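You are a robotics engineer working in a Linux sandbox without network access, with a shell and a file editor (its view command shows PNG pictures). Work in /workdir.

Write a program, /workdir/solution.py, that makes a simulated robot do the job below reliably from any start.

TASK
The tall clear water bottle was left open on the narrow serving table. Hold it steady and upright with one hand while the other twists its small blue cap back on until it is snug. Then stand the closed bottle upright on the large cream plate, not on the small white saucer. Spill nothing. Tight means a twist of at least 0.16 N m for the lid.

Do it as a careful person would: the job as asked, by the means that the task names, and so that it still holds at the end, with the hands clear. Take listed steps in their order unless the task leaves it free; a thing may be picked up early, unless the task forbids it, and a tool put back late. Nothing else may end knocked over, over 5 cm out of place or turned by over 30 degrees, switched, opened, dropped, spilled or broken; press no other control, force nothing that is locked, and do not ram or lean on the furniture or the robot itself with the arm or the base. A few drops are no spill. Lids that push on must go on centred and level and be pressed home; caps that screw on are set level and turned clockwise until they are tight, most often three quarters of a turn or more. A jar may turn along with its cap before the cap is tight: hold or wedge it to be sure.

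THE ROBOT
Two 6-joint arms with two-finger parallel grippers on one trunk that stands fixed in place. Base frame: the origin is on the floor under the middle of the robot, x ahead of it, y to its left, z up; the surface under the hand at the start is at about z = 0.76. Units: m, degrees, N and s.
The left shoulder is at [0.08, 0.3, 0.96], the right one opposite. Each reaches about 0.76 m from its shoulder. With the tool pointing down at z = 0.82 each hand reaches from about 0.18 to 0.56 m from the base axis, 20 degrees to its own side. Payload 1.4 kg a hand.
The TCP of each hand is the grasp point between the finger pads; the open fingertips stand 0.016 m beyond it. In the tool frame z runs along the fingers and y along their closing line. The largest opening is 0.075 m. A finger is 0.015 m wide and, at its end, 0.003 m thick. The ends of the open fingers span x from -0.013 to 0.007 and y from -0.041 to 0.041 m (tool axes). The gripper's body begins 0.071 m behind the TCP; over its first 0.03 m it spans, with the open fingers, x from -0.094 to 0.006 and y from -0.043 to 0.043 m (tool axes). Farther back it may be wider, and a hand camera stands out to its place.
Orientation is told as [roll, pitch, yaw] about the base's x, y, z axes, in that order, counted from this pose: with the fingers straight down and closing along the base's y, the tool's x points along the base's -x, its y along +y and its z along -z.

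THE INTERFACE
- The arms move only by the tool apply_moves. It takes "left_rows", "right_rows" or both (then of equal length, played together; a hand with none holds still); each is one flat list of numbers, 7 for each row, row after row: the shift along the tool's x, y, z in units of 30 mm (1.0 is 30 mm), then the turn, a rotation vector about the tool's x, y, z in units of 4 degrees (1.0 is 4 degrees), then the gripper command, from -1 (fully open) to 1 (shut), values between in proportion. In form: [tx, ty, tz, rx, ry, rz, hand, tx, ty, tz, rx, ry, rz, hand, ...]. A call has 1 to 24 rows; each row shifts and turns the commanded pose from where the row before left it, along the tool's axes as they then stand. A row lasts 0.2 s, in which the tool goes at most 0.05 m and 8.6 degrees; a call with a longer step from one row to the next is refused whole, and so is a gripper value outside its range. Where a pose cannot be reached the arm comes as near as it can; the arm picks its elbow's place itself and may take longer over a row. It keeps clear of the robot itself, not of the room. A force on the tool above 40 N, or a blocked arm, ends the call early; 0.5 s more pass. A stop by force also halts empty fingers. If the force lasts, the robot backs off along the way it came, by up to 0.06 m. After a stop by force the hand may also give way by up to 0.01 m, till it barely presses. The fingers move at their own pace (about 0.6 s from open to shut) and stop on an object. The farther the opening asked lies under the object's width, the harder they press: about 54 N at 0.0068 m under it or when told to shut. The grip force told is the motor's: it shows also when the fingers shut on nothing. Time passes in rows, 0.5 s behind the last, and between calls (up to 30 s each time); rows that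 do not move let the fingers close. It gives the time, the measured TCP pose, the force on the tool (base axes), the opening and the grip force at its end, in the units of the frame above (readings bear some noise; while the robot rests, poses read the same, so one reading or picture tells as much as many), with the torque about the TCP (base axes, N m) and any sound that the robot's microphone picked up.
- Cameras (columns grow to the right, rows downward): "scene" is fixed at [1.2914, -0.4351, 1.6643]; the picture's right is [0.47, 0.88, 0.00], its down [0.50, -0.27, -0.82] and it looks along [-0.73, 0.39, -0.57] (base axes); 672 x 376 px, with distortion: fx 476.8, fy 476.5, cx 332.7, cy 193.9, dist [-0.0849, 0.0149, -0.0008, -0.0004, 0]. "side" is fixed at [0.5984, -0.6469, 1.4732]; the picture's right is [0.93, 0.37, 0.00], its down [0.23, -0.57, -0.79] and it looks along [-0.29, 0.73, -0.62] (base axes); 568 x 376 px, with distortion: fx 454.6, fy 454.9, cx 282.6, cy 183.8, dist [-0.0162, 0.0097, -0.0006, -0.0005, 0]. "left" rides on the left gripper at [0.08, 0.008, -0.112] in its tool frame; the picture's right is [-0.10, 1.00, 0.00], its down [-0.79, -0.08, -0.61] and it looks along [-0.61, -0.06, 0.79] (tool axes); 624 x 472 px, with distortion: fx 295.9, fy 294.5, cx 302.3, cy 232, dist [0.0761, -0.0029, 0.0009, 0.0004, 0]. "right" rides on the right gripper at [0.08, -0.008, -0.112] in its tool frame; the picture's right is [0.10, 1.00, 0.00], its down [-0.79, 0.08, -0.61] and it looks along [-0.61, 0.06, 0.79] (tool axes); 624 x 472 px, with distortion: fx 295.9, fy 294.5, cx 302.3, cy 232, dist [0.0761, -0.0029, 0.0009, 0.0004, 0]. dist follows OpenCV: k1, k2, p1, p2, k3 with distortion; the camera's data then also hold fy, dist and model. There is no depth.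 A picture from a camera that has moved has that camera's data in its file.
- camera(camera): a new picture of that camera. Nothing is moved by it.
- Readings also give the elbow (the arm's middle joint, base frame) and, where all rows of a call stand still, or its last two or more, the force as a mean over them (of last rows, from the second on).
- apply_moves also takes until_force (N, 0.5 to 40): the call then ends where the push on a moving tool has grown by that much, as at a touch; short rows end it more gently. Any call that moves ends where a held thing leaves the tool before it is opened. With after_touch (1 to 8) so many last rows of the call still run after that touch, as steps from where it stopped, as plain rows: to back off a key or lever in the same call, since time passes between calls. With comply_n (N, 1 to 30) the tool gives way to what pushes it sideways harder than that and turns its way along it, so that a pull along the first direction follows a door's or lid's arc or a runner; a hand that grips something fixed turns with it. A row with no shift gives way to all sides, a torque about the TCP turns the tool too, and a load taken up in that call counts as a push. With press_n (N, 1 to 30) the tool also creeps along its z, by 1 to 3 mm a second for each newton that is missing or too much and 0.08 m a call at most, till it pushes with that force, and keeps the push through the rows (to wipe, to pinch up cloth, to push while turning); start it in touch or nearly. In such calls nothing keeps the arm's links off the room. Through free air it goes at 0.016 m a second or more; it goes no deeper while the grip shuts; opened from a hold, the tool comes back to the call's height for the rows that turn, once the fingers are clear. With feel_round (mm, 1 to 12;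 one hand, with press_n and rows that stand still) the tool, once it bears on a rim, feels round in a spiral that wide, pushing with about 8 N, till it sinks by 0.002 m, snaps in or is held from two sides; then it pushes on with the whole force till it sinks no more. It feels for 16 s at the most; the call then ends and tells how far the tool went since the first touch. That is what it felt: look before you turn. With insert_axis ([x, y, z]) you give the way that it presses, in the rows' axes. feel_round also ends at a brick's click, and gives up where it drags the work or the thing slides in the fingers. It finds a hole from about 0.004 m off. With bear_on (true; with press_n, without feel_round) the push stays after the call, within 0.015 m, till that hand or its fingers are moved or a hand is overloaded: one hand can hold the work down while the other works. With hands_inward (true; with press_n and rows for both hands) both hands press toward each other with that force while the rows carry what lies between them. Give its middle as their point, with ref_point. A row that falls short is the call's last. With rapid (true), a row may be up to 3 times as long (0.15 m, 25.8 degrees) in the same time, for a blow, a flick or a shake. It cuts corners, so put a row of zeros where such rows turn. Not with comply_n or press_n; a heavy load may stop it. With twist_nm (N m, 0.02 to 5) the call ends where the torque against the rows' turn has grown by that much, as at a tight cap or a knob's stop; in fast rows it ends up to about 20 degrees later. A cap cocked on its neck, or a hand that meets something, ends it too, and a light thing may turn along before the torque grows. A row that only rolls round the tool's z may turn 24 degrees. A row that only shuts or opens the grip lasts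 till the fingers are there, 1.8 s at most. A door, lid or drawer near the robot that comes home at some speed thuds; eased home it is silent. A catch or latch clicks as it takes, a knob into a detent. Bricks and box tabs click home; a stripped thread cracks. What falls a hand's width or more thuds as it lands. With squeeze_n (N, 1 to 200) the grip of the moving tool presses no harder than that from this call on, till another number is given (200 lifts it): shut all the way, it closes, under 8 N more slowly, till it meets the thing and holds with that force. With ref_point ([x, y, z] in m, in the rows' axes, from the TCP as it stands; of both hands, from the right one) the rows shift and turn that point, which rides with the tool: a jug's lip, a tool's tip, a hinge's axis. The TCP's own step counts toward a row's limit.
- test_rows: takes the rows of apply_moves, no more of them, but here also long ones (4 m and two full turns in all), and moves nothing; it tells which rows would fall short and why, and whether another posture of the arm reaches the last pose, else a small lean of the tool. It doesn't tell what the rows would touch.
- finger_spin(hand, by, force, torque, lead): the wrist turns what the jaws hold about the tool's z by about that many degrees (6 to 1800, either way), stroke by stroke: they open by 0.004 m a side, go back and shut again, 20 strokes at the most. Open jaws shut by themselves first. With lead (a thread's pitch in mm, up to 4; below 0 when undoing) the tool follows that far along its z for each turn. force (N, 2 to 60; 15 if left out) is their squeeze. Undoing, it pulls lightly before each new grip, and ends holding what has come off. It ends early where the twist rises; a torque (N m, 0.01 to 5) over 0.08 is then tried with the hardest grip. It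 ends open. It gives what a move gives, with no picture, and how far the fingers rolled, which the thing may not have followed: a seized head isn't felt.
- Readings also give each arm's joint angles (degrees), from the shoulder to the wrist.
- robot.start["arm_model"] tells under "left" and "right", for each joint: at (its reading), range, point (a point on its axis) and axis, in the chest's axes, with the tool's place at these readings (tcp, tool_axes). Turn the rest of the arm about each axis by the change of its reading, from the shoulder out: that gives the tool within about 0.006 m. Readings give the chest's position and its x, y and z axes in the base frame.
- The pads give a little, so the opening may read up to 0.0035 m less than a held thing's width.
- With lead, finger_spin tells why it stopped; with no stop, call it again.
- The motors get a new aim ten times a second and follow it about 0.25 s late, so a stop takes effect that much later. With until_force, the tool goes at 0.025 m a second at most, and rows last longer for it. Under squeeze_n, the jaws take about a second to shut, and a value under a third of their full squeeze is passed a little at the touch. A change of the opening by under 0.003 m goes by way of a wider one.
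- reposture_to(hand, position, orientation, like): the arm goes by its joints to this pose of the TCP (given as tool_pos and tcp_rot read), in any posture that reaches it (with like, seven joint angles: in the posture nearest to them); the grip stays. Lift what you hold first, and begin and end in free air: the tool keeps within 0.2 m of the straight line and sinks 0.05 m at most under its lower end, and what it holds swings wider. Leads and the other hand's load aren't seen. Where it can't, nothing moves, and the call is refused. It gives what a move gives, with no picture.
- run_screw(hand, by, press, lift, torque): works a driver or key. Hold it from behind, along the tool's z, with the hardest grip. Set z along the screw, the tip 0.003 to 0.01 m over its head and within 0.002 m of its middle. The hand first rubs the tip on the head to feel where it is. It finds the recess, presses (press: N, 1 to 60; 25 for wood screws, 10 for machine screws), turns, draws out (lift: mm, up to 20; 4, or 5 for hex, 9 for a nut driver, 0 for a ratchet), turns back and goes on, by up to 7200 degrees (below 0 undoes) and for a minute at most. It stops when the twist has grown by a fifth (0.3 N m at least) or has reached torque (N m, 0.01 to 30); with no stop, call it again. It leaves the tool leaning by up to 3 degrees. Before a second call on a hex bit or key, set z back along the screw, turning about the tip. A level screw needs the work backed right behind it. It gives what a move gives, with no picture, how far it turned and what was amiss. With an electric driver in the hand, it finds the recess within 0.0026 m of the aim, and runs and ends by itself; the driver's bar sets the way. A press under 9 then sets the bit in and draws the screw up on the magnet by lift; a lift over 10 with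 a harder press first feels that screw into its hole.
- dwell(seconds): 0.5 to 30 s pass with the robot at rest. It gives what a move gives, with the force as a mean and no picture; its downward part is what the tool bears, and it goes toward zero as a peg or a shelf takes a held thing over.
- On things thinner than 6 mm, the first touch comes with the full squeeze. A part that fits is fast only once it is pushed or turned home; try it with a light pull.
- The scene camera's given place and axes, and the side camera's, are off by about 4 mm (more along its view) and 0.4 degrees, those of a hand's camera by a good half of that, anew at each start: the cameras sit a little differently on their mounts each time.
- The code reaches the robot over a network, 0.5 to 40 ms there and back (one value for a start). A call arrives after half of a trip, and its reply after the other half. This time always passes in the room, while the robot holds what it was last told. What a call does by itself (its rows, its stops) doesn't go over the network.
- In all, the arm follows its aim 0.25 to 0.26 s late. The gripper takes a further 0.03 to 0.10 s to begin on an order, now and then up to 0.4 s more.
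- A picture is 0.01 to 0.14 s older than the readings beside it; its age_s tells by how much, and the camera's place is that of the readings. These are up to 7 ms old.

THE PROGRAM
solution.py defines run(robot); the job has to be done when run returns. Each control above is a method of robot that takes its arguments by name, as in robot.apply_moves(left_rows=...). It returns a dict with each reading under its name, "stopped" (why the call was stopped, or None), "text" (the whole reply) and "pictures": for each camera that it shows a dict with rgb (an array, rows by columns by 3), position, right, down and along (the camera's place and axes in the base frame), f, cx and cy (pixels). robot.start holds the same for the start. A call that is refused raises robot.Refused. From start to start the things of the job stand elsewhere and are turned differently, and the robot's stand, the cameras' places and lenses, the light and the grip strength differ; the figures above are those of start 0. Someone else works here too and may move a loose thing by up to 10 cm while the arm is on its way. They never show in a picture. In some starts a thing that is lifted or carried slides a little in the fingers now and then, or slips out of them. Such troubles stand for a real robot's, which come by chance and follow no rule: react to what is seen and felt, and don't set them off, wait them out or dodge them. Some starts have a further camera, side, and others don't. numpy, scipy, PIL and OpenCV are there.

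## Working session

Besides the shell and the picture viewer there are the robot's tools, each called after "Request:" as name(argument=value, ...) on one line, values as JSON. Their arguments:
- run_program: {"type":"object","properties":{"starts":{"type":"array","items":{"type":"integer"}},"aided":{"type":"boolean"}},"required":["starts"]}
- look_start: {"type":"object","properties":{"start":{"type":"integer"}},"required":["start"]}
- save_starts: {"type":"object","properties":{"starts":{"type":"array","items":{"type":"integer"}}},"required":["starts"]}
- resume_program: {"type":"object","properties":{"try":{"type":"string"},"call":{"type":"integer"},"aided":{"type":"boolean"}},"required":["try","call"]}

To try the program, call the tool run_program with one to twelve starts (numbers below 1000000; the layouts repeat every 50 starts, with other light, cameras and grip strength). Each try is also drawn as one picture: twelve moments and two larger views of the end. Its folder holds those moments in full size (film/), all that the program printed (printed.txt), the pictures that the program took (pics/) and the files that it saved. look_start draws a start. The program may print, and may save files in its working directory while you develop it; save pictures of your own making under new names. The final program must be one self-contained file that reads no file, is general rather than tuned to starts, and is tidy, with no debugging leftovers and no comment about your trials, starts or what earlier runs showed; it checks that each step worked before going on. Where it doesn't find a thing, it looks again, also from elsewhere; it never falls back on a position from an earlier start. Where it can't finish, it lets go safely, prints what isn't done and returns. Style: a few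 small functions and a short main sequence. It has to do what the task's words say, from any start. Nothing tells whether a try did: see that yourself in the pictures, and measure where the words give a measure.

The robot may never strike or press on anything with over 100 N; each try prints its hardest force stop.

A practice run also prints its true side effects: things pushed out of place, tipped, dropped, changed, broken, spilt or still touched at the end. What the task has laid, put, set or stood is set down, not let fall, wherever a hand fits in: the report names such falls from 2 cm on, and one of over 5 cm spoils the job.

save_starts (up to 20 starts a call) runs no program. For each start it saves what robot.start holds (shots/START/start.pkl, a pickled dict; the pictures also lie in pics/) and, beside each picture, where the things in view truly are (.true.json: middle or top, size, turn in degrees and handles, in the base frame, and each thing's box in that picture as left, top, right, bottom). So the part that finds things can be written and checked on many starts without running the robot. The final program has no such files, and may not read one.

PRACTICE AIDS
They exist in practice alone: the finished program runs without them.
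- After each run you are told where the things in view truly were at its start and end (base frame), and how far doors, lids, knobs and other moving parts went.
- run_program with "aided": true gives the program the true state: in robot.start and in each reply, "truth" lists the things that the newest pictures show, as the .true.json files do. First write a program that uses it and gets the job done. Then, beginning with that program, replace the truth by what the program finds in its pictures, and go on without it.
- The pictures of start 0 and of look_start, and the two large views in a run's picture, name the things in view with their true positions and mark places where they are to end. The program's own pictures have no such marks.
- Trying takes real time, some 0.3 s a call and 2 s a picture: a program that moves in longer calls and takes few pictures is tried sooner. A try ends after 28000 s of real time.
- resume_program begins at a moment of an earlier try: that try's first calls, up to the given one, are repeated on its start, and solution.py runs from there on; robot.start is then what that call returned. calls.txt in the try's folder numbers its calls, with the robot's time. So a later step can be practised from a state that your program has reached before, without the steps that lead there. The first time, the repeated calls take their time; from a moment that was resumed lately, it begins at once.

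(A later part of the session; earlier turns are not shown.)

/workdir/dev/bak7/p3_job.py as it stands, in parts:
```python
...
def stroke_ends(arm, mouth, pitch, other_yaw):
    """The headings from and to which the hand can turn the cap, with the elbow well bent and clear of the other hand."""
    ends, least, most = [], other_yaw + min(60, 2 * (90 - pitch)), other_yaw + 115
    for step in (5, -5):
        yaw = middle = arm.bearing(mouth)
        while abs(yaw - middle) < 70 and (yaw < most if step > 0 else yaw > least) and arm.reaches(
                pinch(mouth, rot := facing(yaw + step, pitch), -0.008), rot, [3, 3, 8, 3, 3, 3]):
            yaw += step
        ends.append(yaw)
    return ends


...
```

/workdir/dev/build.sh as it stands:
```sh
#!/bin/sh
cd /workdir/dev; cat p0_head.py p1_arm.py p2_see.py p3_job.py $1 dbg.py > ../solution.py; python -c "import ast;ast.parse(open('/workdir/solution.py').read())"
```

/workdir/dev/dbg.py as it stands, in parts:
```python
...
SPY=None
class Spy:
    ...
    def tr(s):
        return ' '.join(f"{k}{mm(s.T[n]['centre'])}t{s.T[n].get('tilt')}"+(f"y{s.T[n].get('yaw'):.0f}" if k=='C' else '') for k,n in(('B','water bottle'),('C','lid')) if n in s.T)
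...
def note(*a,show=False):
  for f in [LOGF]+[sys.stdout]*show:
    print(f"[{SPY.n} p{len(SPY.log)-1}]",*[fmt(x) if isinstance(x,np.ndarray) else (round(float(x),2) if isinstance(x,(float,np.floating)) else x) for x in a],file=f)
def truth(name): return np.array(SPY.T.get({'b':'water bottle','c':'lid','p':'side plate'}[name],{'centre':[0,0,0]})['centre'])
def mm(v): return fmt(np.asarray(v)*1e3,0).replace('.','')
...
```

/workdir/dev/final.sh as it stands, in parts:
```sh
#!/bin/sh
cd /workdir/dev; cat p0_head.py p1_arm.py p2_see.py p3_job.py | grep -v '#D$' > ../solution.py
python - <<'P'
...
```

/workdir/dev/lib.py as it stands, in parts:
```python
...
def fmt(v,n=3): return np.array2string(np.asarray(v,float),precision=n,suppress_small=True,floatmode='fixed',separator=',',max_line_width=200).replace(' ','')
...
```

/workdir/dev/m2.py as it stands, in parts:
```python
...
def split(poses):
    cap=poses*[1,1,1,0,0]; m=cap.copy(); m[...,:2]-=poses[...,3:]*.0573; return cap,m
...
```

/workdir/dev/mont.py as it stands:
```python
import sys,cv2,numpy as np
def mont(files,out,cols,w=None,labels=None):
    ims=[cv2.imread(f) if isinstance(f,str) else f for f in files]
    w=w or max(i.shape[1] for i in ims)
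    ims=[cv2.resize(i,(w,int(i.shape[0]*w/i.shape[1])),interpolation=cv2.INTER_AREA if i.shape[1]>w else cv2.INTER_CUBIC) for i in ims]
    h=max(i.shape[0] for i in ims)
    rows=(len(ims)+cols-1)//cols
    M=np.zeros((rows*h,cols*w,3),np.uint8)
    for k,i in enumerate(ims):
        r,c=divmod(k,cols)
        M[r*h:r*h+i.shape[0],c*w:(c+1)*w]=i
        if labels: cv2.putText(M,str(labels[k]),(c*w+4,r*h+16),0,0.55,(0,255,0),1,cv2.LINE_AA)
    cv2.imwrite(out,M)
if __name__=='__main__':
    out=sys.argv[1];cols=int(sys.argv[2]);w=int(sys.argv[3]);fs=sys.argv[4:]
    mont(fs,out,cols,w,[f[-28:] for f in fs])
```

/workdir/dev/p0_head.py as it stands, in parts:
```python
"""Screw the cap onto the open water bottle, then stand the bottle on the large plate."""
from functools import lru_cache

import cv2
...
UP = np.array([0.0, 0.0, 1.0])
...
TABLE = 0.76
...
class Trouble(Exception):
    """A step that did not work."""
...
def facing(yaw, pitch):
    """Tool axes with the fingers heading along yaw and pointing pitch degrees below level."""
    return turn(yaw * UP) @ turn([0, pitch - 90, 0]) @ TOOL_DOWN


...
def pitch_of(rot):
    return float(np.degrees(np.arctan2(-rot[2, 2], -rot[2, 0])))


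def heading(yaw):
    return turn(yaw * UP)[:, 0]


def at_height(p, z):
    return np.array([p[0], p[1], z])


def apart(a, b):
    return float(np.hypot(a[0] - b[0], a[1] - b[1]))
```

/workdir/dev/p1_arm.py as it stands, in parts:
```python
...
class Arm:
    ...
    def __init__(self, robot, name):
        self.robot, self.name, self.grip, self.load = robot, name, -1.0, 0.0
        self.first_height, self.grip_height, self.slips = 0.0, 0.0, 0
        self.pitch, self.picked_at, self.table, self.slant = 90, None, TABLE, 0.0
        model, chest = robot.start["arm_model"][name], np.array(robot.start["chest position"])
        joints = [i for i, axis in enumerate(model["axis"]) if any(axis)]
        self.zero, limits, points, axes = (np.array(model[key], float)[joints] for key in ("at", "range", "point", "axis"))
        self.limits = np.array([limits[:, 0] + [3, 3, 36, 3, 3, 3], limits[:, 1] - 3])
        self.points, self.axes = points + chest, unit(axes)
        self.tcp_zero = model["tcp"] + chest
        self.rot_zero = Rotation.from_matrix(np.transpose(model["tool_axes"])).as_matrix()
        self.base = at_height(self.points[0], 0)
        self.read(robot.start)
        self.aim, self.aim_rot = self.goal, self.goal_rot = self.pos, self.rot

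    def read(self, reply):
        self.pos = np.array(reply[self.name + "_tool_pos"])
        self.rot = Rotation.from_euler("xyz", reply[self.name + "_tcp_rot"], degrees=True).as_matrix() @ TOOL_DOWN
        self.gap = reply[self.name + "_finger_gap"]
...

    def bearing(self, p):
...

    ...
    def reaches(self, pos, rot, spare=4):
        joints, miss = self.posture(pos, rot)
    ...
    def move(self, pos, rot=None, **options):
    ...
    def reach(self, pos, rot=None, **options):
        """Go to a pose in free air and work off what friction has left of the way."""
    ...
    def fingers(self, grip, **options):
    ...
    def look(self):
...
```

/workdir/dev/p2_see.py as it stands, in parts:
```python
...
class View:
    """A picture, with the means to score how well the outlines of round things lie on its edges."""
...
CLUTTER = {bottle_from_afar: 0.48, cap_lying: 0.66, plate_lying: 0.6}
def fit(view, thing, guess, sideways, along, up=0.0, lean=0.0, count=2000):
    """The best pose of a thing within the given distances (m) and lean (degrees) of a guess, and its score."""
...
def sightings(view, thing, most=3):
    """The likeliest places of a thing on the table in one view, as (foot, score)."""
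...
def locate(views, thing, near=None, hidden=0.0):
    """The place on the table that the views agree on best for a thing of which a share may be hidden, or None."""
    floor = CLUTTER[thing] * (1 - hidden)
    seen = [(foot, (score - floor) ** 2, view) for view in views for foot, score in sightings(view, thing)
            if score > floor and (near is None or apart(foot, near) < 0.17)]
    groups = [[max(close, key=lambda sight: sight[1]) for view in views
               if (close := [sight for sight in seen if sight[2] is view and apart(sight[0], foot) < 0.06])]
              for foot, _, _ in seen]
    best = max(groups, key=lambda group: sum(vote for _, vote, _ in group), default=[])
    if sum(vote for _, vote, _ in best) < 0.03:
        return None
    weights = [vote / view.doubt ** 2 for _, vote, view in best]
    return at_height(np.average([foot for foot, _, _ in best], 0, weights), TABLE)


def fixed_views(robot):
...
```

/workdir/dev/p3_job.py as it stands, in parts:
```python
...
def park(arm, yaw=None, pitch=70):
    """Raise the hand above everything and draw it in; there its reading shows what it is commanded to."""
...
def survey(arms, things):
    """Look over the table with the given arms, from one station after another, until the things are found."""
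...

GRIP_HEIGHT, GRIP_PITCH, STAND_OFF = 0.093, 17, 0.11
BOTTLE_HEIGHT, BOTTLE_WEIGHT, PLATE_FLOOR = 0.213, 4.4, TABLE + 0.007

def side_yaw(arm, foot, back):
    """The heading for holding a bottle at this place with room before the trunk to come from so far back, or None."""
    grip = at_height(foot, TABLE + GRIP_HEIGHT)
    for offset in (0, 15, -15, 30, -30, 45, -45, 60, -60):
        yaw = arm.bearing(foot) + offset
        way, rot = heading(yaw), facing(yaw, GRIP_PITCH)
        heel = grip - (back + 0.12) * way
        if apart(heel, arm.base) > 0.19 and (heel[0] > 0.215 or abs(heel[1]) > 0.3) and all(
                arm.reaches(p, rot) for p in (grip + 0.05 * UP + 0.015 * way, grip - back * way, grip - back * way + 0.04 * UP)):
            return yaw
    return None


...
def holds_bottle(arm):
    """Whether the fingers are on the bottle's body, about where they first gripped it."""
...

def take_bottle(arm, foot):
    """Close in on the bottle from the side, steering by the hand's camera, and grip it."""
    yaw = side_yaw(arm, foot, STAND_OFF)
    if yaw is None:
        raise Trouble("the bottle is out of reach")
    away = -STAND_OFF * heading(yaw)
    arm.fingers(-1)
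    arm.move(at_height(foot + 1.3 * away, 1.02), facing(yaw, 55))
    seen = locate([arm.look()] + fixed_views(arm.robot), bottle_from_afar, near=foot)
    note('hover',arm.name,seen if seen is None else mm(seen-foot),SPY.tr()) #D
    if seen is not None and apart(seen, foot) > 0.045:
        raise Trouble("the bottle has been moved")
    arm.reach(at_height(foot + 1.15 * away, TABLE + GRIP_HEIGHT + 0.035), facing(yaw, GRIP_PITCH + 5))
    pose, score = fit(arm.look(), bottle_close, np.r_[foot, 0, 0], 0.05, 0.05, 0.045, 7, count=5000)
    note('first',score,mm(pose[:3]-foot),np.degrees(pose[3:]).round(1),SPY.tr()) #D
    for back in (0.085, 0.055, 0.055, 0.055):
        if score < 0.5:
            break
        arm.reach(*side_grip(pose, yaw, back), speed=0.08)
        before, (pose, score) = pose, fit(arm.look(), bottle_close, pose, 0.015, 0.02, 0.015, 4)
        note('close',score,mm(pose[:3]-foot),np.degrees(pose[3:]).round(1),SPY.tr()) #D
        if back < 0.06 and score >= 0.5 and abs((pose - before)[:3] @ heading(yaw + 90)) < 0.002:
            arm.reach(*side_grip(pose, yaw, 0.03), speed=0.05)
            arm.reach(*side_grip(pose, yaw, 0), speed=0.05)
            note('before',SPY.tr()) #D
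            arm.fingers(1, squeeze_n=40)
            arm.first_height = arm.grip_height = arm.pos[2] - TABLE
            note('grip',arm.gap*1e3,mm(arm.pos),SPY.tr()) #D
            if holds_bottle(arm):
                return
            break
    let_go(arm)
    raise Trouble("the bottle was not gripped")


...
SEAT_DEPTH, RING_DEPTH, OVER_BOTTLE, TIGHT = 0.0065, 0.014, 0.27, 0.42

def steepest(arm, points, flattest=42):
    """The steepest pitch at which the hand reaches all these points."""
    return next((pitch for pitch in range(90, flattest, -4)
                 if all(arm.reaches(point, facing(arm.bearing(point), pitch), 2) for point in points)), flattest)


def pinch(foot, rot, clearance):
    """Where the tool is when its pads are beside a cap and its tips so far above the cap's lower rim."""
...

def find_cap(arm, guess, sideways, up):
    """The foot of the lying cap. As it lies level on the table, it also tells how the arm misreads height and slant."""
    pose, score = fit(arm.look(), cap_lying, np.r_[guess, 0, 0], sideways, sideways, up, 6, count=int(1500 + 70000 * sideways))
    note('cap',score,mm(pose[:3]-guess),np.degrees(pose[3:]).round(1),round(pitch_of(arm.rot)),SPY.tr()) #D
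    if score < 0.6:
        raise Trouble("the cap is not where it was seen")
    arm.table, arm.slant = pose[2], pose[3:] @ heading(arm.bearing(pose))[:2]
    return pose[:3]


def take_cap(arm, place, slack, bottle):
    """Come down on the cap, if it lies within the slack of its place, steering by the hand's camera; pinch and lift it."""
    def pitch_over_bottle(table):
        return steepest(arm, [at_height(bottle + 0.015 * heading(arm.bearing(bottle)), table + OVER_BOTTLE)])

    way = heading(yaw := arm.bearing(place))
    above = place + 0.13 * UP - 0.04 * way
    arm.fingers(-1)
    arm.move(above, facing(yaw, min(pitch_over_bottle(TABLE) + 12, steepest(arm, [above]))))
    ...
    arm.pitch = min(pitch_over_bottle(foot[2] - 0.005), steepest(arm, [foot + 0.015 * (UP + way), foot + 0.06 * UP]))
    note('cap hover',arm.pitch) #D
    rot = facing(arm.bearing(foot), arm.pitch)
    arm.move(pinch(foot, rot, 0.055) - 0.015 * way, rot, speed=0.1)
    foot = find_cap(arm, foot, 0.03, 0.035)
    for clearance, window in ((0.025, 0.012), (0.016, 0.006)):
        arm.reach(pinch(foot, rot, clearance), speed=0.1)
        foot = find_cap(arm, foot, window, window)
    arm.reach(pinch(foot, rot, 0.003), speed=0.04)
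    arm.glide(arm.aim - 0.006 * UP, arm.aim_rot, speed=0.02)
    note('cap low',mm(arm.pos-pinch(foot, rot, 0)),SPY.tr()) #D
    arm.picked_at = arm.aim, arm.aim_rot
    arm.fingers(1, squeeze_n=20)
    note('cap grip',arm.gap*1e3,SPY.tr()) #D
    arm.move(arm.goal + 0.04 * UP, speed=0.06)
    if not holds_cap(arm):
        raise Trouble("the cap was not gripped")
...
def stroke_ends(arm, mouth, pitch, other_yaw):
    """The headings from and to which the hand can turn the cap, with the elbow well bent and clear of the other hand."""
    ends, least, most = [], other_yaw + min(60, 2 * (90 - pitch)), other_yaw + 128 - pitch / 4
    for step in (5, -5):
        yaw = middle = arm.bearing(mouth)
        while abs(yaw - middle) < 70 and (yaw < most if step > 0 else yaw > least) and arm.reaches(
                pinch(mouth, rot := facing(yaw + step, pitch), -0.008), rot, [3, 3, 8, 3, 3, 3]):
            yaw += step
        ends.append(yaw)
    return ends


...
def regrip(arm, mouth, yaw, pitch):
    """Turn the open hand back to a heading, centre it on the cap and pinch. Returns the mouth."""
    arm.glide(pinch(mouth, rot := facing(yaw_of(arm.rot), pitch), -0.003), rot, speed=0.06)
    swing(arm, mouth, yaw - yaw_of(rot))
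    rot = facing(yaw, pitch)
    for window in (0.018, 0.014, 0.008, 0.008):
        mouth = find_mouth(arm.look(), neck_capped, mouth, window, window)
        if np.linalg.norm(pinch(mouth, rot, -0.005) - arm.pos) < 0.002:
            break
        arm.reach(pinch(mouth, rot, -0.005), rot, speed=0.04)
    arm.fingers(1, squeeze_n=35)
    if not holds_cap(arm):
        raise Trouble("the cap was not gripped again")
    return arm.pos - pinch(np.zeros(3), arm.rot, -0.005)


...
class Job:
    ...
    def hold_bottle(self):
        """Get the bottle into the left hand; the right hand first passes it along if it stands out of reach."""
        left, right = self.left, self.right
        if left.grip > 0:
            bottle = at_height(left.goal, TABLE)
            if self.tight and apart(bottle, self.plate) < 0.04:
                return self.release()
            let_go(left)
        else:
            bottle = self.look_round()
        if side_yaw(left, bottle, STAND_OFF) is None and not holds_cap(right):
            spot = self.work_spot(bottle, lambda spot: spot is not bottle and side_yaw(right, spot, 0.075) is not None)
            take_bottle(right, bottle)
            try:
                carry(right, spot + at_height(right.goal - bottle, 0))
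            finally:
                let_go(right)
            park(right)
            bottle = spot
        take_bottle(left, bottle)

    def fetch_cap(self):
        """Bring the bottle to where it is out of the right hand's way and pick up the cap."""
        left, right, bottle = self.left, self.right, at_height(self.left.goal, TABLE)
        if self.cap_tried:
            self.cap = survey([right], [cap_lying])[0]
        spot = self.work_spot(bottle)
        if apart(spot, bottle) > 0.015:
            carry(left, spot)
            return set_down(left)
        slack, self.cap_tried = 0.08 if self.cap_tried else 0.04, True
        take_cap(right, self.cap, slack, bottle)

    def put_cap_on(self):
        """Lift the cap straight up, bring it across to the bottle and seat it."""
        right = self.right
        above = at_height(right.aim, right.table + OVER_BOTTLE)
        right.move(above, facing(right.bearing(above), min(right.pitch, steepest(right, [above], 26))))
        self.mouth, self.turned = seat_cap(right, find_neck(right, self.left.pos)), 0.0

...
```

```bash
cd /workdir/dev; python3 - <<'EOF'
s=open('p3_job.py').read()
def rep(a,b):
    global s
    assert s.count(a)==1,(a,s.count(a))
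    s=s.replace(a,b)
rep("GRIP_HEIGHT, GRIP_PITCH, STAND_OFF = 0.093, 17, 0.11","GRIP_HEIGHT, GRIP_PITCH, STAND_OFF = 0.089, 17, 0.11")
rep('''def side_yaw(arm, foot, back):
    """The heading for holding a bottle at this place with room before the trunk to come from so far back, or None."""
''','''def side_yaws(arm, foot, back):
    """The headings, best first, for holding a bottle at this place with room before the trunk to come from so far back."""
''')
rep('''            return yaw
    return None
''','''            yield yaw


def side_yaw(arm, foot, back):
    return next(side_yaws(arm, foot, back), None)
''')
rep('''    yaw = side_yaw(arm, foot, STAND_OFF)
    if yaw is None:
        raise Trouble("the bottle is out of reach")
    away = -STAND_OFF * heading(yaw)
''','''    yaws = list(side_yaws(arm, foot, STAND_OFF))[:3]
    if not yaws:
        raise Trouble("the bottle is out of reach")
    yaw = yaws[arm.missed_grips % len(yaws)]
    away = -STAND_OFF * heading(yaw)
''')
rep('''    arm.reach(at_height(foot + 1.15 * away, TABLE + GRIP_HEIGHT + 0.035), facing(yaw, GRIP_PITCH + 5))
''','''    arm.missed_grips += 1
    arm.move(at_height(foot + 1.15 * away, TABLE + GRIP_HEIGHT + 0.04), facing(yaw, GRIP_PITCH + 5))
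''')
rep('''            if holds_bottle(arm):
                return
''','''            if holds_bottle(arm):
                arm.missed_grips = 0
                return
''')
i=s.index("def take_cap("); j=s.index("    arm.reach(pinch(foot, rot, 0.003), speed=0.04)")
s=s[:i]+'''def point_at_cap(arm, foot, distance, bottle):
    """Point the hand at the cap from a distance, at the steepest pitch that also serves over the bottle."""
    yaw, beyond = arm.bearing(foot), bottle + 0.015 * heading(arm.bearing(bottle))
    points = foot + 0.015 * (UP + heading(yaw)), foot + 0.06 * UP, at_height(beyond, foot[2] + OVER_BOTTLE - 0.003)
    arm.pitch = min(steepest(arm, point) for point in points)
    rot = facing(yaw, arm.pitch)
    arm.move(foot - distance * rot[:, 2], rot)


def take_cap(arm, place, slack, bottle):
    """Come down on the cap, if it lies within the slack of its place, steering by the hand's camera; pinch and lift it."""
    arm.fingers(-1)
    point_at_cap(arm, place, 0.14, bottle)
    foot = find_cap(arm, place, 0.08, 0.04)
    if apart(foot, place) > slack:
        raise Trouble("the cap has been moved")
    point_at_cap(arm, foot, 0.08, bottle)
    note('cap hover',arm.pitch) #D
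    foot, rot = find_cap(arm, foot, 0.04, 0.035), arm.goal_rot
    for clearance in (0.027, 0.016, 0.016, 0.016):
        arm.reach(pinch(foot, rot, clearance), speed=0.1)
        before, foot = foot, find_cap(arm, foot, 0.02, 0.02)
        if clearance < 0.02 and np.linalg.norm(foot - before) < 0.005:
            break
'''+s[j:]
rep('''def steepest(arm, points, flattest=42):
    """The steepest pitch at which the hand reaches all these points."""
    return next((pitch for pitch in range(90, flattest, -4)
                 if all(arm.reaches(point, facing(arm.bearing(point), pitch), 2) for point in points)), flattest)
''','''def steepest(arm, point, flattest=42):
    """The steepest pitch at which the hand reaches a point."""
    return next((pitch for pitch in range(90, flattest, -4) if arm.reaches(point, facing(arm.bearing(point), pitch), 2)), flattest)
''')
rep("steepest(right, [above], 26)","steepest(right, above, 26)")
rep("other_yaw + 128 - pitch / 4","other_yaw + 115")
rep("pitch), -0.003), rot, speed=0.06)","pitch), 0.004), rot, speed=0.06)")
rep('''    """Turn the open hand back to a heading, centre it on the cap and pinch. Returns the mouth."""''',
    '''    """Turn the open hand back to a heading, above the other hand; centre it on the cap and pinch. Returns the mouth."""''')
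open('p3_job.py','w').write(s)
s=open('p1_arm.py').read()
rep("self.first_height, self.grip_height, self.slips = 0.0, 0.0, 0","self.first_height, self.grip_height, self.slips, self.missed_grips = 0.0, 0.0, 0, 0")
open('p1_arm.py','w').write(s)
EOF
grep -n "steepest" p3_job.py; cat lib.py
cat > t65.py <<'EOF'
from lib import *
import glob,sys,time
out=[]
runs=sorted(sum([glob.glob(f'/workdir/runs/{p}_start*') for p in ('059','060','061','062')],[]))
for d in runs[int(sys.argv[1])::2]:
    log=pickle.load(open(d+'/log.pkl','rb'))
    groups=[]
    for i,(who,cam,r) in enumerate(log):
        if who=='survey':
            if cam=='scene': groups.append([])
            groups[-1].append(i)
    for g in groups[:2]:
        T=log[g[-1]][2]['T']
        if not all(n in T for n in('lid','water bottle','side plate')): continue
        rec=[]
        for i in g:
            cam=log[i][1]; v=View(log[i][2]['pictures'][cam],doubt=.012 if cam in('scene','side') else .025)
            rec.append((cam,v.origin,{t.__name__:sightings(v,t) for t in (bottle_from_afar,cap_lying,plate_lying)}))
        out.append((d.split('/')[-1],g[0],{k:np.array(T[n]['centre']) for k,n in(('bottle_from_afar','water bottle'),('cap_lying','lid'),('plate_lying','side plate'))},rec))
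    pickle.dump(out,open(f'sv{sys.argv[1]}.pkl','wb'))
EOF
(OMP_NUM_THREADS=1 timeout 550 python3 t65.py 0 & OMP_NUM_THREADS=1 timeout 550 python3 t65.py 1; wait); ls -la sv?.pkl
```

```text
208:def steepest(arm, point, flattest=42):
209:    """The steepest pitch at which the hand reaches a point."""
233:    """Point the hand at the cap from a distance, at the steepest pitch that also serves over the bottle."""
236:    arm.pitch = min(steepest(arm, point) for point in points)
501:        right.move(above, facing(right.bearing(above), min(right.pitch, steepest(right, above, 26))))
import os
os.environ['OMP_NUM_THREADS']=os.environ['OPENBLAS_NUM_THREADS']='1'
import sys,pickle,glob,time; sys.path.insert(0,'/workdir/dev')
for f in ('p0_head','p1_arm','p2_see'): exec(compile(open(f'/workdir/dev/{f}.py').read(),f,'exec'))
from mont import mont
import geo
def fmt(v,n=3): return np.array2string(np.asarray(v,float),precision=n,suppress_small=True,floatmode='fixed',separator=',',max_line_width=200).replace(' ','')
class Rec(View):
    def match(s,c,*a,**k):
        s.curves.append(c); return View.match(s,c,*a,**k)
def curves(view,thing,pose):
    r=Rec(view.lens); r.curves=[]; thing(r,pose[None],1); return r.curves
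def draw(view,items,box=None,S=2,gamma=.65,rad=1.5):
    im=cv2.resize(view.lens['rgb'][:,:,::-1].copy(),None,fx=S,fy=S,interpolation=cv2.INTER_CUBIC)
    im=(255*(im/255)**gamma).astype(np.uint8)
    for cs,col in items:
      for c in cs:
        for z in c.ravel():
            if abs(z)<5000: cv2.circle(im,(int(((z.real+.5)*S-.5)*16),int(((z.imag+.5)*S-.5)*16)),int(rad*16),col,-1,cv2.LINE_AA,4)
    if box is not None:
        P=300*S;im=cv2.copyMakeBorder(im,P,P,P,P,0);b=[int(np.clip(x,-290,900))*S+P for x in box];im=im[b[1]:b[3],b[0]:b[2]]
    return im
def around(view,p,w,h=None):
    z=view.lathe(np.r_[p[:3],0,0][None],0,0,[0])[0,0];h=h or w;return (z.real-w,z.imag-h,z.real+w,z.imag+h)
def log(run): return pickle.load(open(glob.glob(f'/workdir/runs/{run}')[0]+'/log.pkl','rb'))
def runs(pat): return sorted((r.split('/')[-1] for r in glob.glob(f'/workdir/runs/{pat}')),key=lambda r:(r[:3],int(r.split('start')[1])))
NAME={'b':'water bottle','c':'lid','p':'side plate'}
-rw-r--r-- 1 agent agent 144854 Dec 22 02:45 sv0.pkl
-rw-r--r-- 1 agent agent 166576 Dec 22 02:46 sv1.pkl
```

```bash
cd /workdir/dev; cat > t66.py <<'EOF'
from lib import *
D=pickle.load(open('sv0.pkl','rb'))+pickle.load(open('sv1.pkl','rb'))
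print(len(D))
def loc(rec,thing,tol,power,drop=()):
    floor=CLUTTER[globals()[thing]]
    views=[(i,.012 if cam in('scene','side') else .025,s[thing]) for i,(cam,o,s) in enumerate(rec) if cam not in drop]
    seen=[(f,(sc-floor)**2,i,db) for i,db,S in views for f,sc in S if sc>floor]
    groups=[[max(c,key=lambda s:s[1]) for i,db,_ in views if (c:=[s for s in seen if s[2]==i and apart(s[0],f)<tol(db)])] for f,_,_,_ in seen]
    best=max(groups,key=lambda g:sum(s[1] for s in g),default=[])
    if sum(s[1] for s in best)<.03: return None
    return np.average([s[0] for s in best],0,[s[1]/s[3]**power for s in best])
for drop in ((),('side',),('side','left')):
  for name,tol,p in (('old',lambda d:.06,2),('5d p2',lambda d:5*d,2),('5d p3',lambda d:5*d,3),('5d p4',lambda d:5*d,4),('4d p4',lambda d:max(.06,4*d),4)):
    s=f'{str(drop):18s}{name:7s}'
    for t in('bottle_from_afar','cap_lying','plate_lying'):
        E=[]
        for run,g,T,rec in D:
            if t=='cap_lying' and T[t][2]>.78: continue
            if t!='cap_lying' and not any(c=='left' for c,_,_ in rec): continue
            x=loc(rec,t,tol,p,drop); E.append((apart(x,T[t])*1e3 if x is not None else np.nan,run))
        e=np.array([x for x,_ in E]); k=np.nanargmax(e)
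        s+=f' | {t[:3]} none {np.isnan(e).sum()} med {np.nanmedian(e):.0f} p90 {np.nanpercentile(e,90):.0f} max {e[k]:.0f} {E[k][1][:3]+E[k][1][9:]:8s}'
    print(s)
for run,g,T,rec in D:
    if run in('062_start199','062_start99'):
        print(run,g)
        for cam,o,s in rec: print('  ',cam,[(fmt((f-T['cap_lying'])*1e3,0),round(sc,2)) for f,sc in s['cap_lying'] if sc>.6])
EOF
timeout 200 python3 t66.py
```

```text
61
()                old     | bot none 0 med 9 p90 31 max 55 059428   | cap none 0 med 8 p90 19 max 82 06299    | pla none 0 med 6 p90 11 max 16 06299   
()                5d p2   | bot none 0 med 9 p90 31 max 55 059428   | cap none 0 med 8 p90 18 max 24 061149   | pla none 0 med 6 p90 11 max 16 06299   
()                5d p3   | bot none 0 med 8 p90 28 max 55 059428   | cap none 0 med 7 p90 16 max 17 060478   | pla none 0 med 4 p90 11 max 16 06299   
()                5d p4   | bot none 0 med 7 p90 23 max 55 059428   | cap none 0 med 6 p90 14 max 17 059432   | pla none 0 med 4 p90 11 max 16 06299   
()                4d p4   | bot none 0 med 7 p90 23 max 55 059428   | cap none 0 med 6 p90 14 max 17 059432   | pla none 0 med 4 p90 11 max 16 06299   
('side',)         old     | bot none 10 med 13 p90 47 max 55 059428   | cap none 6 med 13 p90 70 max 121 06199    | pla none 0 med 8 p90 14 max 18 059428  
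('side',)         5d p2   | bot none 10 med 13 p90 47 max 55 059428   | cap none 5 med 13 p90 29 max 121 06199    | pla none 0 med 8 p90 14 max 18 059428  
('side',)         5d p3   | bot none 10 med 12 p90 47 max 55 059428   | cap none 5 med 12 p90 23 max 121 06199    | pla none 0 med 7 p90 12 max 18 059428  
('side',)         5d p4   | bot none 10 med 12 p90 46 max 55 059428   | cap none 5 med 12 p90 23 max 121 06199    | pla none 0 med 7 p90 13 max 18 059428  
('side',)         4d p4   | bot none 10 med 12 p90 46 max 55 059428   | cap none 6 med 13 p90 26 max 121 06199    | pla none 0 med 7 p90 13 max 18 059428  
('side', 'left')  old     | bot none 10 med 15 p90 47 max 55 059428   | cap none 6 med 14 p90 58 max 121 06199    | pla none 2 med 8 p90 12 max 19 062432  
('side', 'left')  5d p2   | bot none 10 med 15 p90 47 max 55 059428   | cap none 5 med 14 p90 37 max 121 06199    | pla none 2 med 8 p90 12 max 19 062432  
('side', 'left')  5d p3   | bot none 10 med 14 p90 47 max 55 059428   | cap none 5 med 14 p90 35 max 121 06199    | pla none 2 med 8 p90 12 max 17 062432  
('side', 'left')  5d p4   | bot none 10 med 13 p90 46 max 55 059428   | cap none 5 med 13 p90 35 max 121 06199    | pla none 2 med 8 p90 12 max 16 062432  
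('side', 'left')  4d p4   | bot none 10 med 13 p90 46 max 55 059428   | cap none 6 med 13 p90 39 max 121 06199    | pla none 2 med 8 p90 12 max 16 062432  
062_start199 0
   scene [('[-9.,-9.,-4.]', 0.94), ('[-521.,631.,-7.]', 0.65), ('[-665.,224.,-1.]', 0.75)]
   side [('[2.,-2.,-9.]', 0.95), ('[-106.,63.,-5.]', 0.8), ('[-122.,490.,-2.]', 0.81)]
   right [('[112.,49.,-15.]', 0.81)]
   right []
   right []
   left [('[-123.,-534.,-11.]', 0.65)]
   left [('[60.,-76.,7.]', 0.78)]
062_start199 15
   scene [('[-9.,-9.,-4.]', 0.94), ('[-666.,228.,-5.]', 0.74), ('[-518.,632.,-4.]', 0.63)]
   side [('[1.,4.,-12.]', 0.96), ('[-90.,173.,-0.]', 0.81)]
   right [('[79.,41.,7.]', 0.89), ('[53.,142.,-19.]', 0.66)]
   right [('[93.,4.,7.]', 0.92)]
   right [('[61.,-38.,7.]', 0.94)]
   left []
   left []
062_start99 0
   scene [('[-351.,194.,-2.]', 0.71), ('[-2.,-3.,-7.]', 0.77), ('[-360.,-726.,-12.]', 0.62)]
   side [('[-1.,-0.,-5.]', 0.96), ('[-119.,79.,-11.]', 0.74), ('[-178.,565.,-1.]', 0.71)]
   right [('[125.,52.,-17.]', 0.81)]
   right []
   right []
   left []
   left [('[61.,-81.,7.]', 0.76)]
062_start99 23
   scene [('[-5.,-5.,-8.]', 0.89), ('[-352.,-761.,-12.]', 0.71)]
   side [('[-1.,5.,-7.]', 0.96), ('[-101.,290.,-11.]', 0.79), ('[-157.,866.,-1.]', 0.78)]
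   right [('[89.,46.,7.]', 0.87)]
   right [('[101.,2.,7.]', 0.91)]
   right [('[62.,-42.,7.]', 0.93)]
```

```bash
cd /workdir/dev; cat >> t66.py <<'EOF'
print('-----')
for t in ('cap_lying','bottle_from_afar'):
  for run,g,T,rec in D:
    if t=='cap_lying' and T[t][2]>.78: continue
    if t!='cap_lying' and not any(c=='left' for c,_,_ in rec): continue
    x=loc(rec,t,lambda d:5*d,4,('side',))
    if x is not None and apart(x,T[t])>.04:
        print(t,run,g,fmt((x-T[t])[:2]*1e3,0))
        for cam,o,s in rec: print('  ',cam,[(fmt((f-T[t])[:2]*1e3,0),round(sc,2)) for f,sc in s[t] if sc>CLUTTER[globals()[t]]-.05])
EOF
timeout 200 python3 t66.py | sed -n '/-----/,$p'
```

```text
-----
cap_lying 061_start149 14 [69.,-12.]
   scene []
   side [('[-2.,0.]', 0.96), ('[-616.,416.]', 0.63)]
   right [('[77.,41.]', 0.9)]
   right [('[87.,-0.]', 0.93)]
   right [('[50.,-42.]', 0.95)]
   left [('[66.,-120.]', 0.63)]
   left [('[58.,-77.]', 0.8)]
cap_lying 061_start99 13 [111.,49.]
   scene [('[-4.,1.]', 0.78), ('[-351.,193.]', 0.68), ('[-365.,-718.]', 0.69)]
   side [('[-1.,-9.]', 0.96), ('[-119.,72.]', 0.76), ('[-179.,579.]', 0.65)]
   right [('[111.,49.]', 0.88)]
   right []
   right []
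   left []
   left [('[61.,-79.]', 0.77)]
cap_lying 062_start149 25 [70.,-5.]
   scene []
   side [('[-2.,-2.]', 0.96)]
   right [('[75.,41.]', 0.91)]
   right [('[86.,-1.]', 0.93)]
   right [('[52.,-41.]', 0.95)]
bottle_from_afar 060_start478 0 [-38.,31.]
   scene [('[-448.,1011.]', 0.54), ('[-456.,1138.]', 0.44), ('[-451.,1043.]', 0.45)]
   side [('[-583.,159.]', 0.52)]
   right []
   right [('[137.,534.]', 0.47), ('[157.,548.]', 0.47)]
   right [('[-44.,24.]', 0.64)]
   left [('[22.,-70.]', 0.47), ('[-349.,312.]', 0.43)]
   left [('[105.,948.]', 0.48)]
   left [('[-322.,984.]', 0.53)]
   left []
   left [('[210.,1247.]', 0.46)]
   left [('[189.,242.]', 0.51), ('[255.,176.]', 0.53)]
   right [('[-35.,35.]', 0.7)]
bottle_from_afar 061_start478 0 [-38.,31.]
   scene [('[-447.,1010.]', 0.54), ('[-456.,1137.]', 0.43), ('[-450.,1031.]', 0.48)]
   side [('[-587.,157.]', 0.53)]
   right []
   right [('[145.,540.]', 0.47), ('[159.,547.]', 0.47)]
   right [('[-43.,23.]', 0.65)]
   left [('[18.,-68.]', 0.5), ('[-350.,318.]', 0.45)]
   left [('[107.,948.]', 0.47)]
   left [('[-308.,970.]', 0.45)]
   left []
   left [('[213.,1247.]', 0.46)]
   left [('[180.,249.]', 0.51), ('[252.,178.]', 0.54)]
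   right [('[-36.,36.]', 0.7)]
bottle_from_afar 059_start428 0 [-45.,32.]
   scene [('[-475.,1095.]', 0.47), ('[-475.,1089.]', 0.47)]
   side [('[-629.,163.]', 0.49), ('[-2.,2.]', 0.48)]
   right []
   right [('[152.,538.]', 0.46)]
   right [('[-52.,23.]', 0.64)]
   left [('[-347.,318.]', 0.48)]
   left [('[108.,952.]', 0.49)]
   left [('[-308.,972.]', 0.47)]
   left []
   left [('[209.,1248.]', 0.49)]
   left [('[207.,238.]', 0.47)]
   right [('[-41.,37.]', 0.68)]
bottle_from_afar 061_start403 0 [-48.,3.]
   scene [('[-5.,-5.]', 0.49)]
   side [('[2.,1.]', 0.73), ('[190.,-98.]', 0.44)]
   right []
   right [('[-55.,-4.]', 0.76), ('[170.,369.]', 0.47)]
   right [('[-34.,21.]', 0.64)]
   left [('[-319.,215.]', 0.47), ('[-300.,109.]', 0.46)]
   left []
bottle_from_afar 062_start403 0 [-45.,5.]
   scene [('[-4.,-3.]', 0.49)]
   side [('[2.,1.]', 0.73), ('[190.,-98.]', 0.44)]
   right []
   right [('[-55.,-4.]', 0.77), ('[170.,368.]', 0.47)]
   right [('[-29.,23.]', 0.68)]
   left [('[-320.,216.]', 0.45), ('[-301.,109.]', 0.46)]
   left []
bottle_from_afar 062_start478 0 [-41.,32.]
   scene [('[-448.,1014.]', 0.54), ('[-456.,1137.]', 0.44), ('[-450.,1019.]', 0.47)]
   side [('[-587.,157.]', 0.53)]
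   right []
   right [('[137.,535.]', 0.47), ('[152.,547.]', 0.47)]
   right [('[-44.,23.]', 0.64)]
   left [('[21.,-71.]', 0.48)]
   left [('[103.,947.]', 0.47)]
   left []
   left []
   left [('[213.,1248.]', 0.47)]
   left [('[196.,236.]', 0.5), ('[259.,177.]', 0.52)]
   right [('[-40.,37.]', 0.7)]
```

```bash
cd /workdir/dev; python3 - <<'EOF'
s=open('p3_job.py').read()
def rep(a,b):
    global s
    assert s.count(a)==1,(a,s.count(a))
    s=s.replace(a,b)
i=s.index("def take_bottle("); j=s.index("    pose, score = fit(arm.look(), bottle_close, np.r_[foot, 0, 0], 0.05")
s=s[:i]+'''def face_bottle(arm, foot):
    """Hold the hand high before the bottle, following it if it stands elsewhere. Returns its foot and the heading to it."""
    for _ in range(3):
        yaws = list(side_yaws(arm, foot, STAND_OFF))[:3]
        if not yaws:
            raise Trouble("the bottle is out of reach")
        yaw = yaws[arm.missed_grips % len(yaws)]
        arm.move(at_height(foot - 1.3 * STAND_OFF * heading(yaw), 1.02), facing(yaw, 55))
        seen = locate([arm.look()] + fixed_views(arm.robot), bottle_from_afar, near=foot)
        note('hover',arm.name,seen if seen is None else mm(seen-foot),SPY.tr(),show=bool(seen is None or apart(seen,foot)>.045)) #D
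        if seen is None or apart(seen, foot) < 0.045:
            return foot, yaw
        foot = seen
    raise Trouble("the bottle is not where it was seen")


def take_bottle(arm, place):
    """Close in on the bottle from the side, steering by the hand's camera, and grip it. Returns where it was seen from afar."""
    arm.fingers(-1)
    foot, yaw = face_bottle(arm, place)
    arm.missed_grips += 1
    arm.move(at_height(foot - 1.15 * STAND_OFF * heading(yaw), TABLE + GRIP_HEIGHT + 0.04), facing(yaw, GRIP_PITCH + 5))
'''+s[j:]
rep('''                arm.missed_grips = 0
                return
''','''                arm.missed_grips = 0
                return foot
''')
rep("            take_bottle(right, bottle)\n","            bottle = take_bottle(right, bottle)\n")
i=s.index("def find_cap("); j=s.index("def point_at_cap(")
s=s[:i]+'''def find_cap(arm, guess, window):
    """The foot of the lying cap. As it lies level on the table, it also tells how the arm misreads height and slant."""
    pose, score = fit(arm.look(), cap_lying, np.r_[guess, 0, 0], window, window, min(window, 0.04), 6, int(1500 + 70000 * window))
    note('cap',score,mm(pose[:3]-guess),np.degrees(pose[3:]).round(1),round(pitch_of(arm.rot)),SPY.tr()) #D
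    if score < 0.65:
        raise Trouble("the cap is not where it was seen")
    arm.table, arm.slant = pose[2], pose[3:] @ heading(arm.bearing(pose))[:2]
    return pose[:3]


'''+s[j:]
i=s.index("def take_cap("); j=s.index("    for clearance in (0.027")
s=s[:i]+'''def seek_cap(arm, place, bottle):
    """Look for the cap at its place, then short of it and beyond it. Returns its foot."""
    arm.fingers(-1)
    for ahead in (0, -0.08, 0.06):
        guess = place + ahead * heading(arm.bearing(place))
        point_at_cap(arm, guess, 0.14, bottle)
        with suppress(Trouble):
            return find_cap(arm, guess, 0.08)
    raise Trouble("the cap is not found near its place")


def take_cap(arm, foot, bottle):
    """Come down on the cap, steering by the hand's camera; pinch and lift it."""
    point_at_cap(arm, foot, 0.08, bottle)
    note('cap hover',arm.pitch) #D
    foot, rot = find_cap(arm, foot, 0.04), arm.goal_rot
'''+s[j:]
rep("find_cap(arm, foot, 0.02, 0.02)","find_cap(arm, foot, 0.02)")
rep('''        if self.cap_tried:
            self.cap = survey([right], [cap_lying])[0]
''','''        if self.cap_tried:
            self.cap, self.cap_tried = survey([right], [cap_lying])[0], False
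''')
rep('''        slack, self.cap_tried = 0.08 if self.cap_tried else 0.04, True
        take_cap(right, self.cap, slack, bottle)
''','''        self.cap_tried = True
        foot = seek_cap(right, self.cap, bottle)
        if apart(foot, self.cap) > 0.04:
            self.cap, self.cap_tried = at_height(foot, TABLE), False
            note('cap elsewhere',mm((self.cap-truth('c'))[:2]),show=True) #D
            return park(right)
        take_cap(right, foot, bottle)
''')
open('p3_job.py','w').write(s)
s=open('p0_head.py').read()
rep("from functools import lru_cache\n","from contextlib import suppress\nfrom functools import lru_cache\n")
open('p0_head.py','w').write(s)
s=open('p2_see.py').read()
rep("apart(sight[0], foot) < 0.06])]","apart(sight[0], foot) < 5 * view.doubt])]")
rep("vote / view.doubt ** 2","vote / view.doubt ** 4")
open('p2_see.py','w').write(s)
EOF
cat x_moved.py; ./build.sh
```

```text
NOSIDE=True
real_look=Job.look_round
def look_round(self):
    b=real_look(self)
    if not hasattr(self,'bent'):
        self.bent=True
        rng=np.random.default_rng(int(self.robot.start['pictures']['scene']['rgb'].sum())%100000)
        d=[rng.uniform(.04,.1)*heading(rng.uniform(0,360)) for _ in range(3)]
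        note('FAKE',mm(d[0]),mm(d[1]),mm(d[2]),show=True)
        self.cap=self.cap+d[1]; self.plate=self.plate+d[2]; self.fake=d
        b=b+d[0]
    return b
Job.look_round=look_round
run0=run
def run(robot):
    if NOSIDE: robot.start['pictures'].pop('side',None)
    run0(robot)
```

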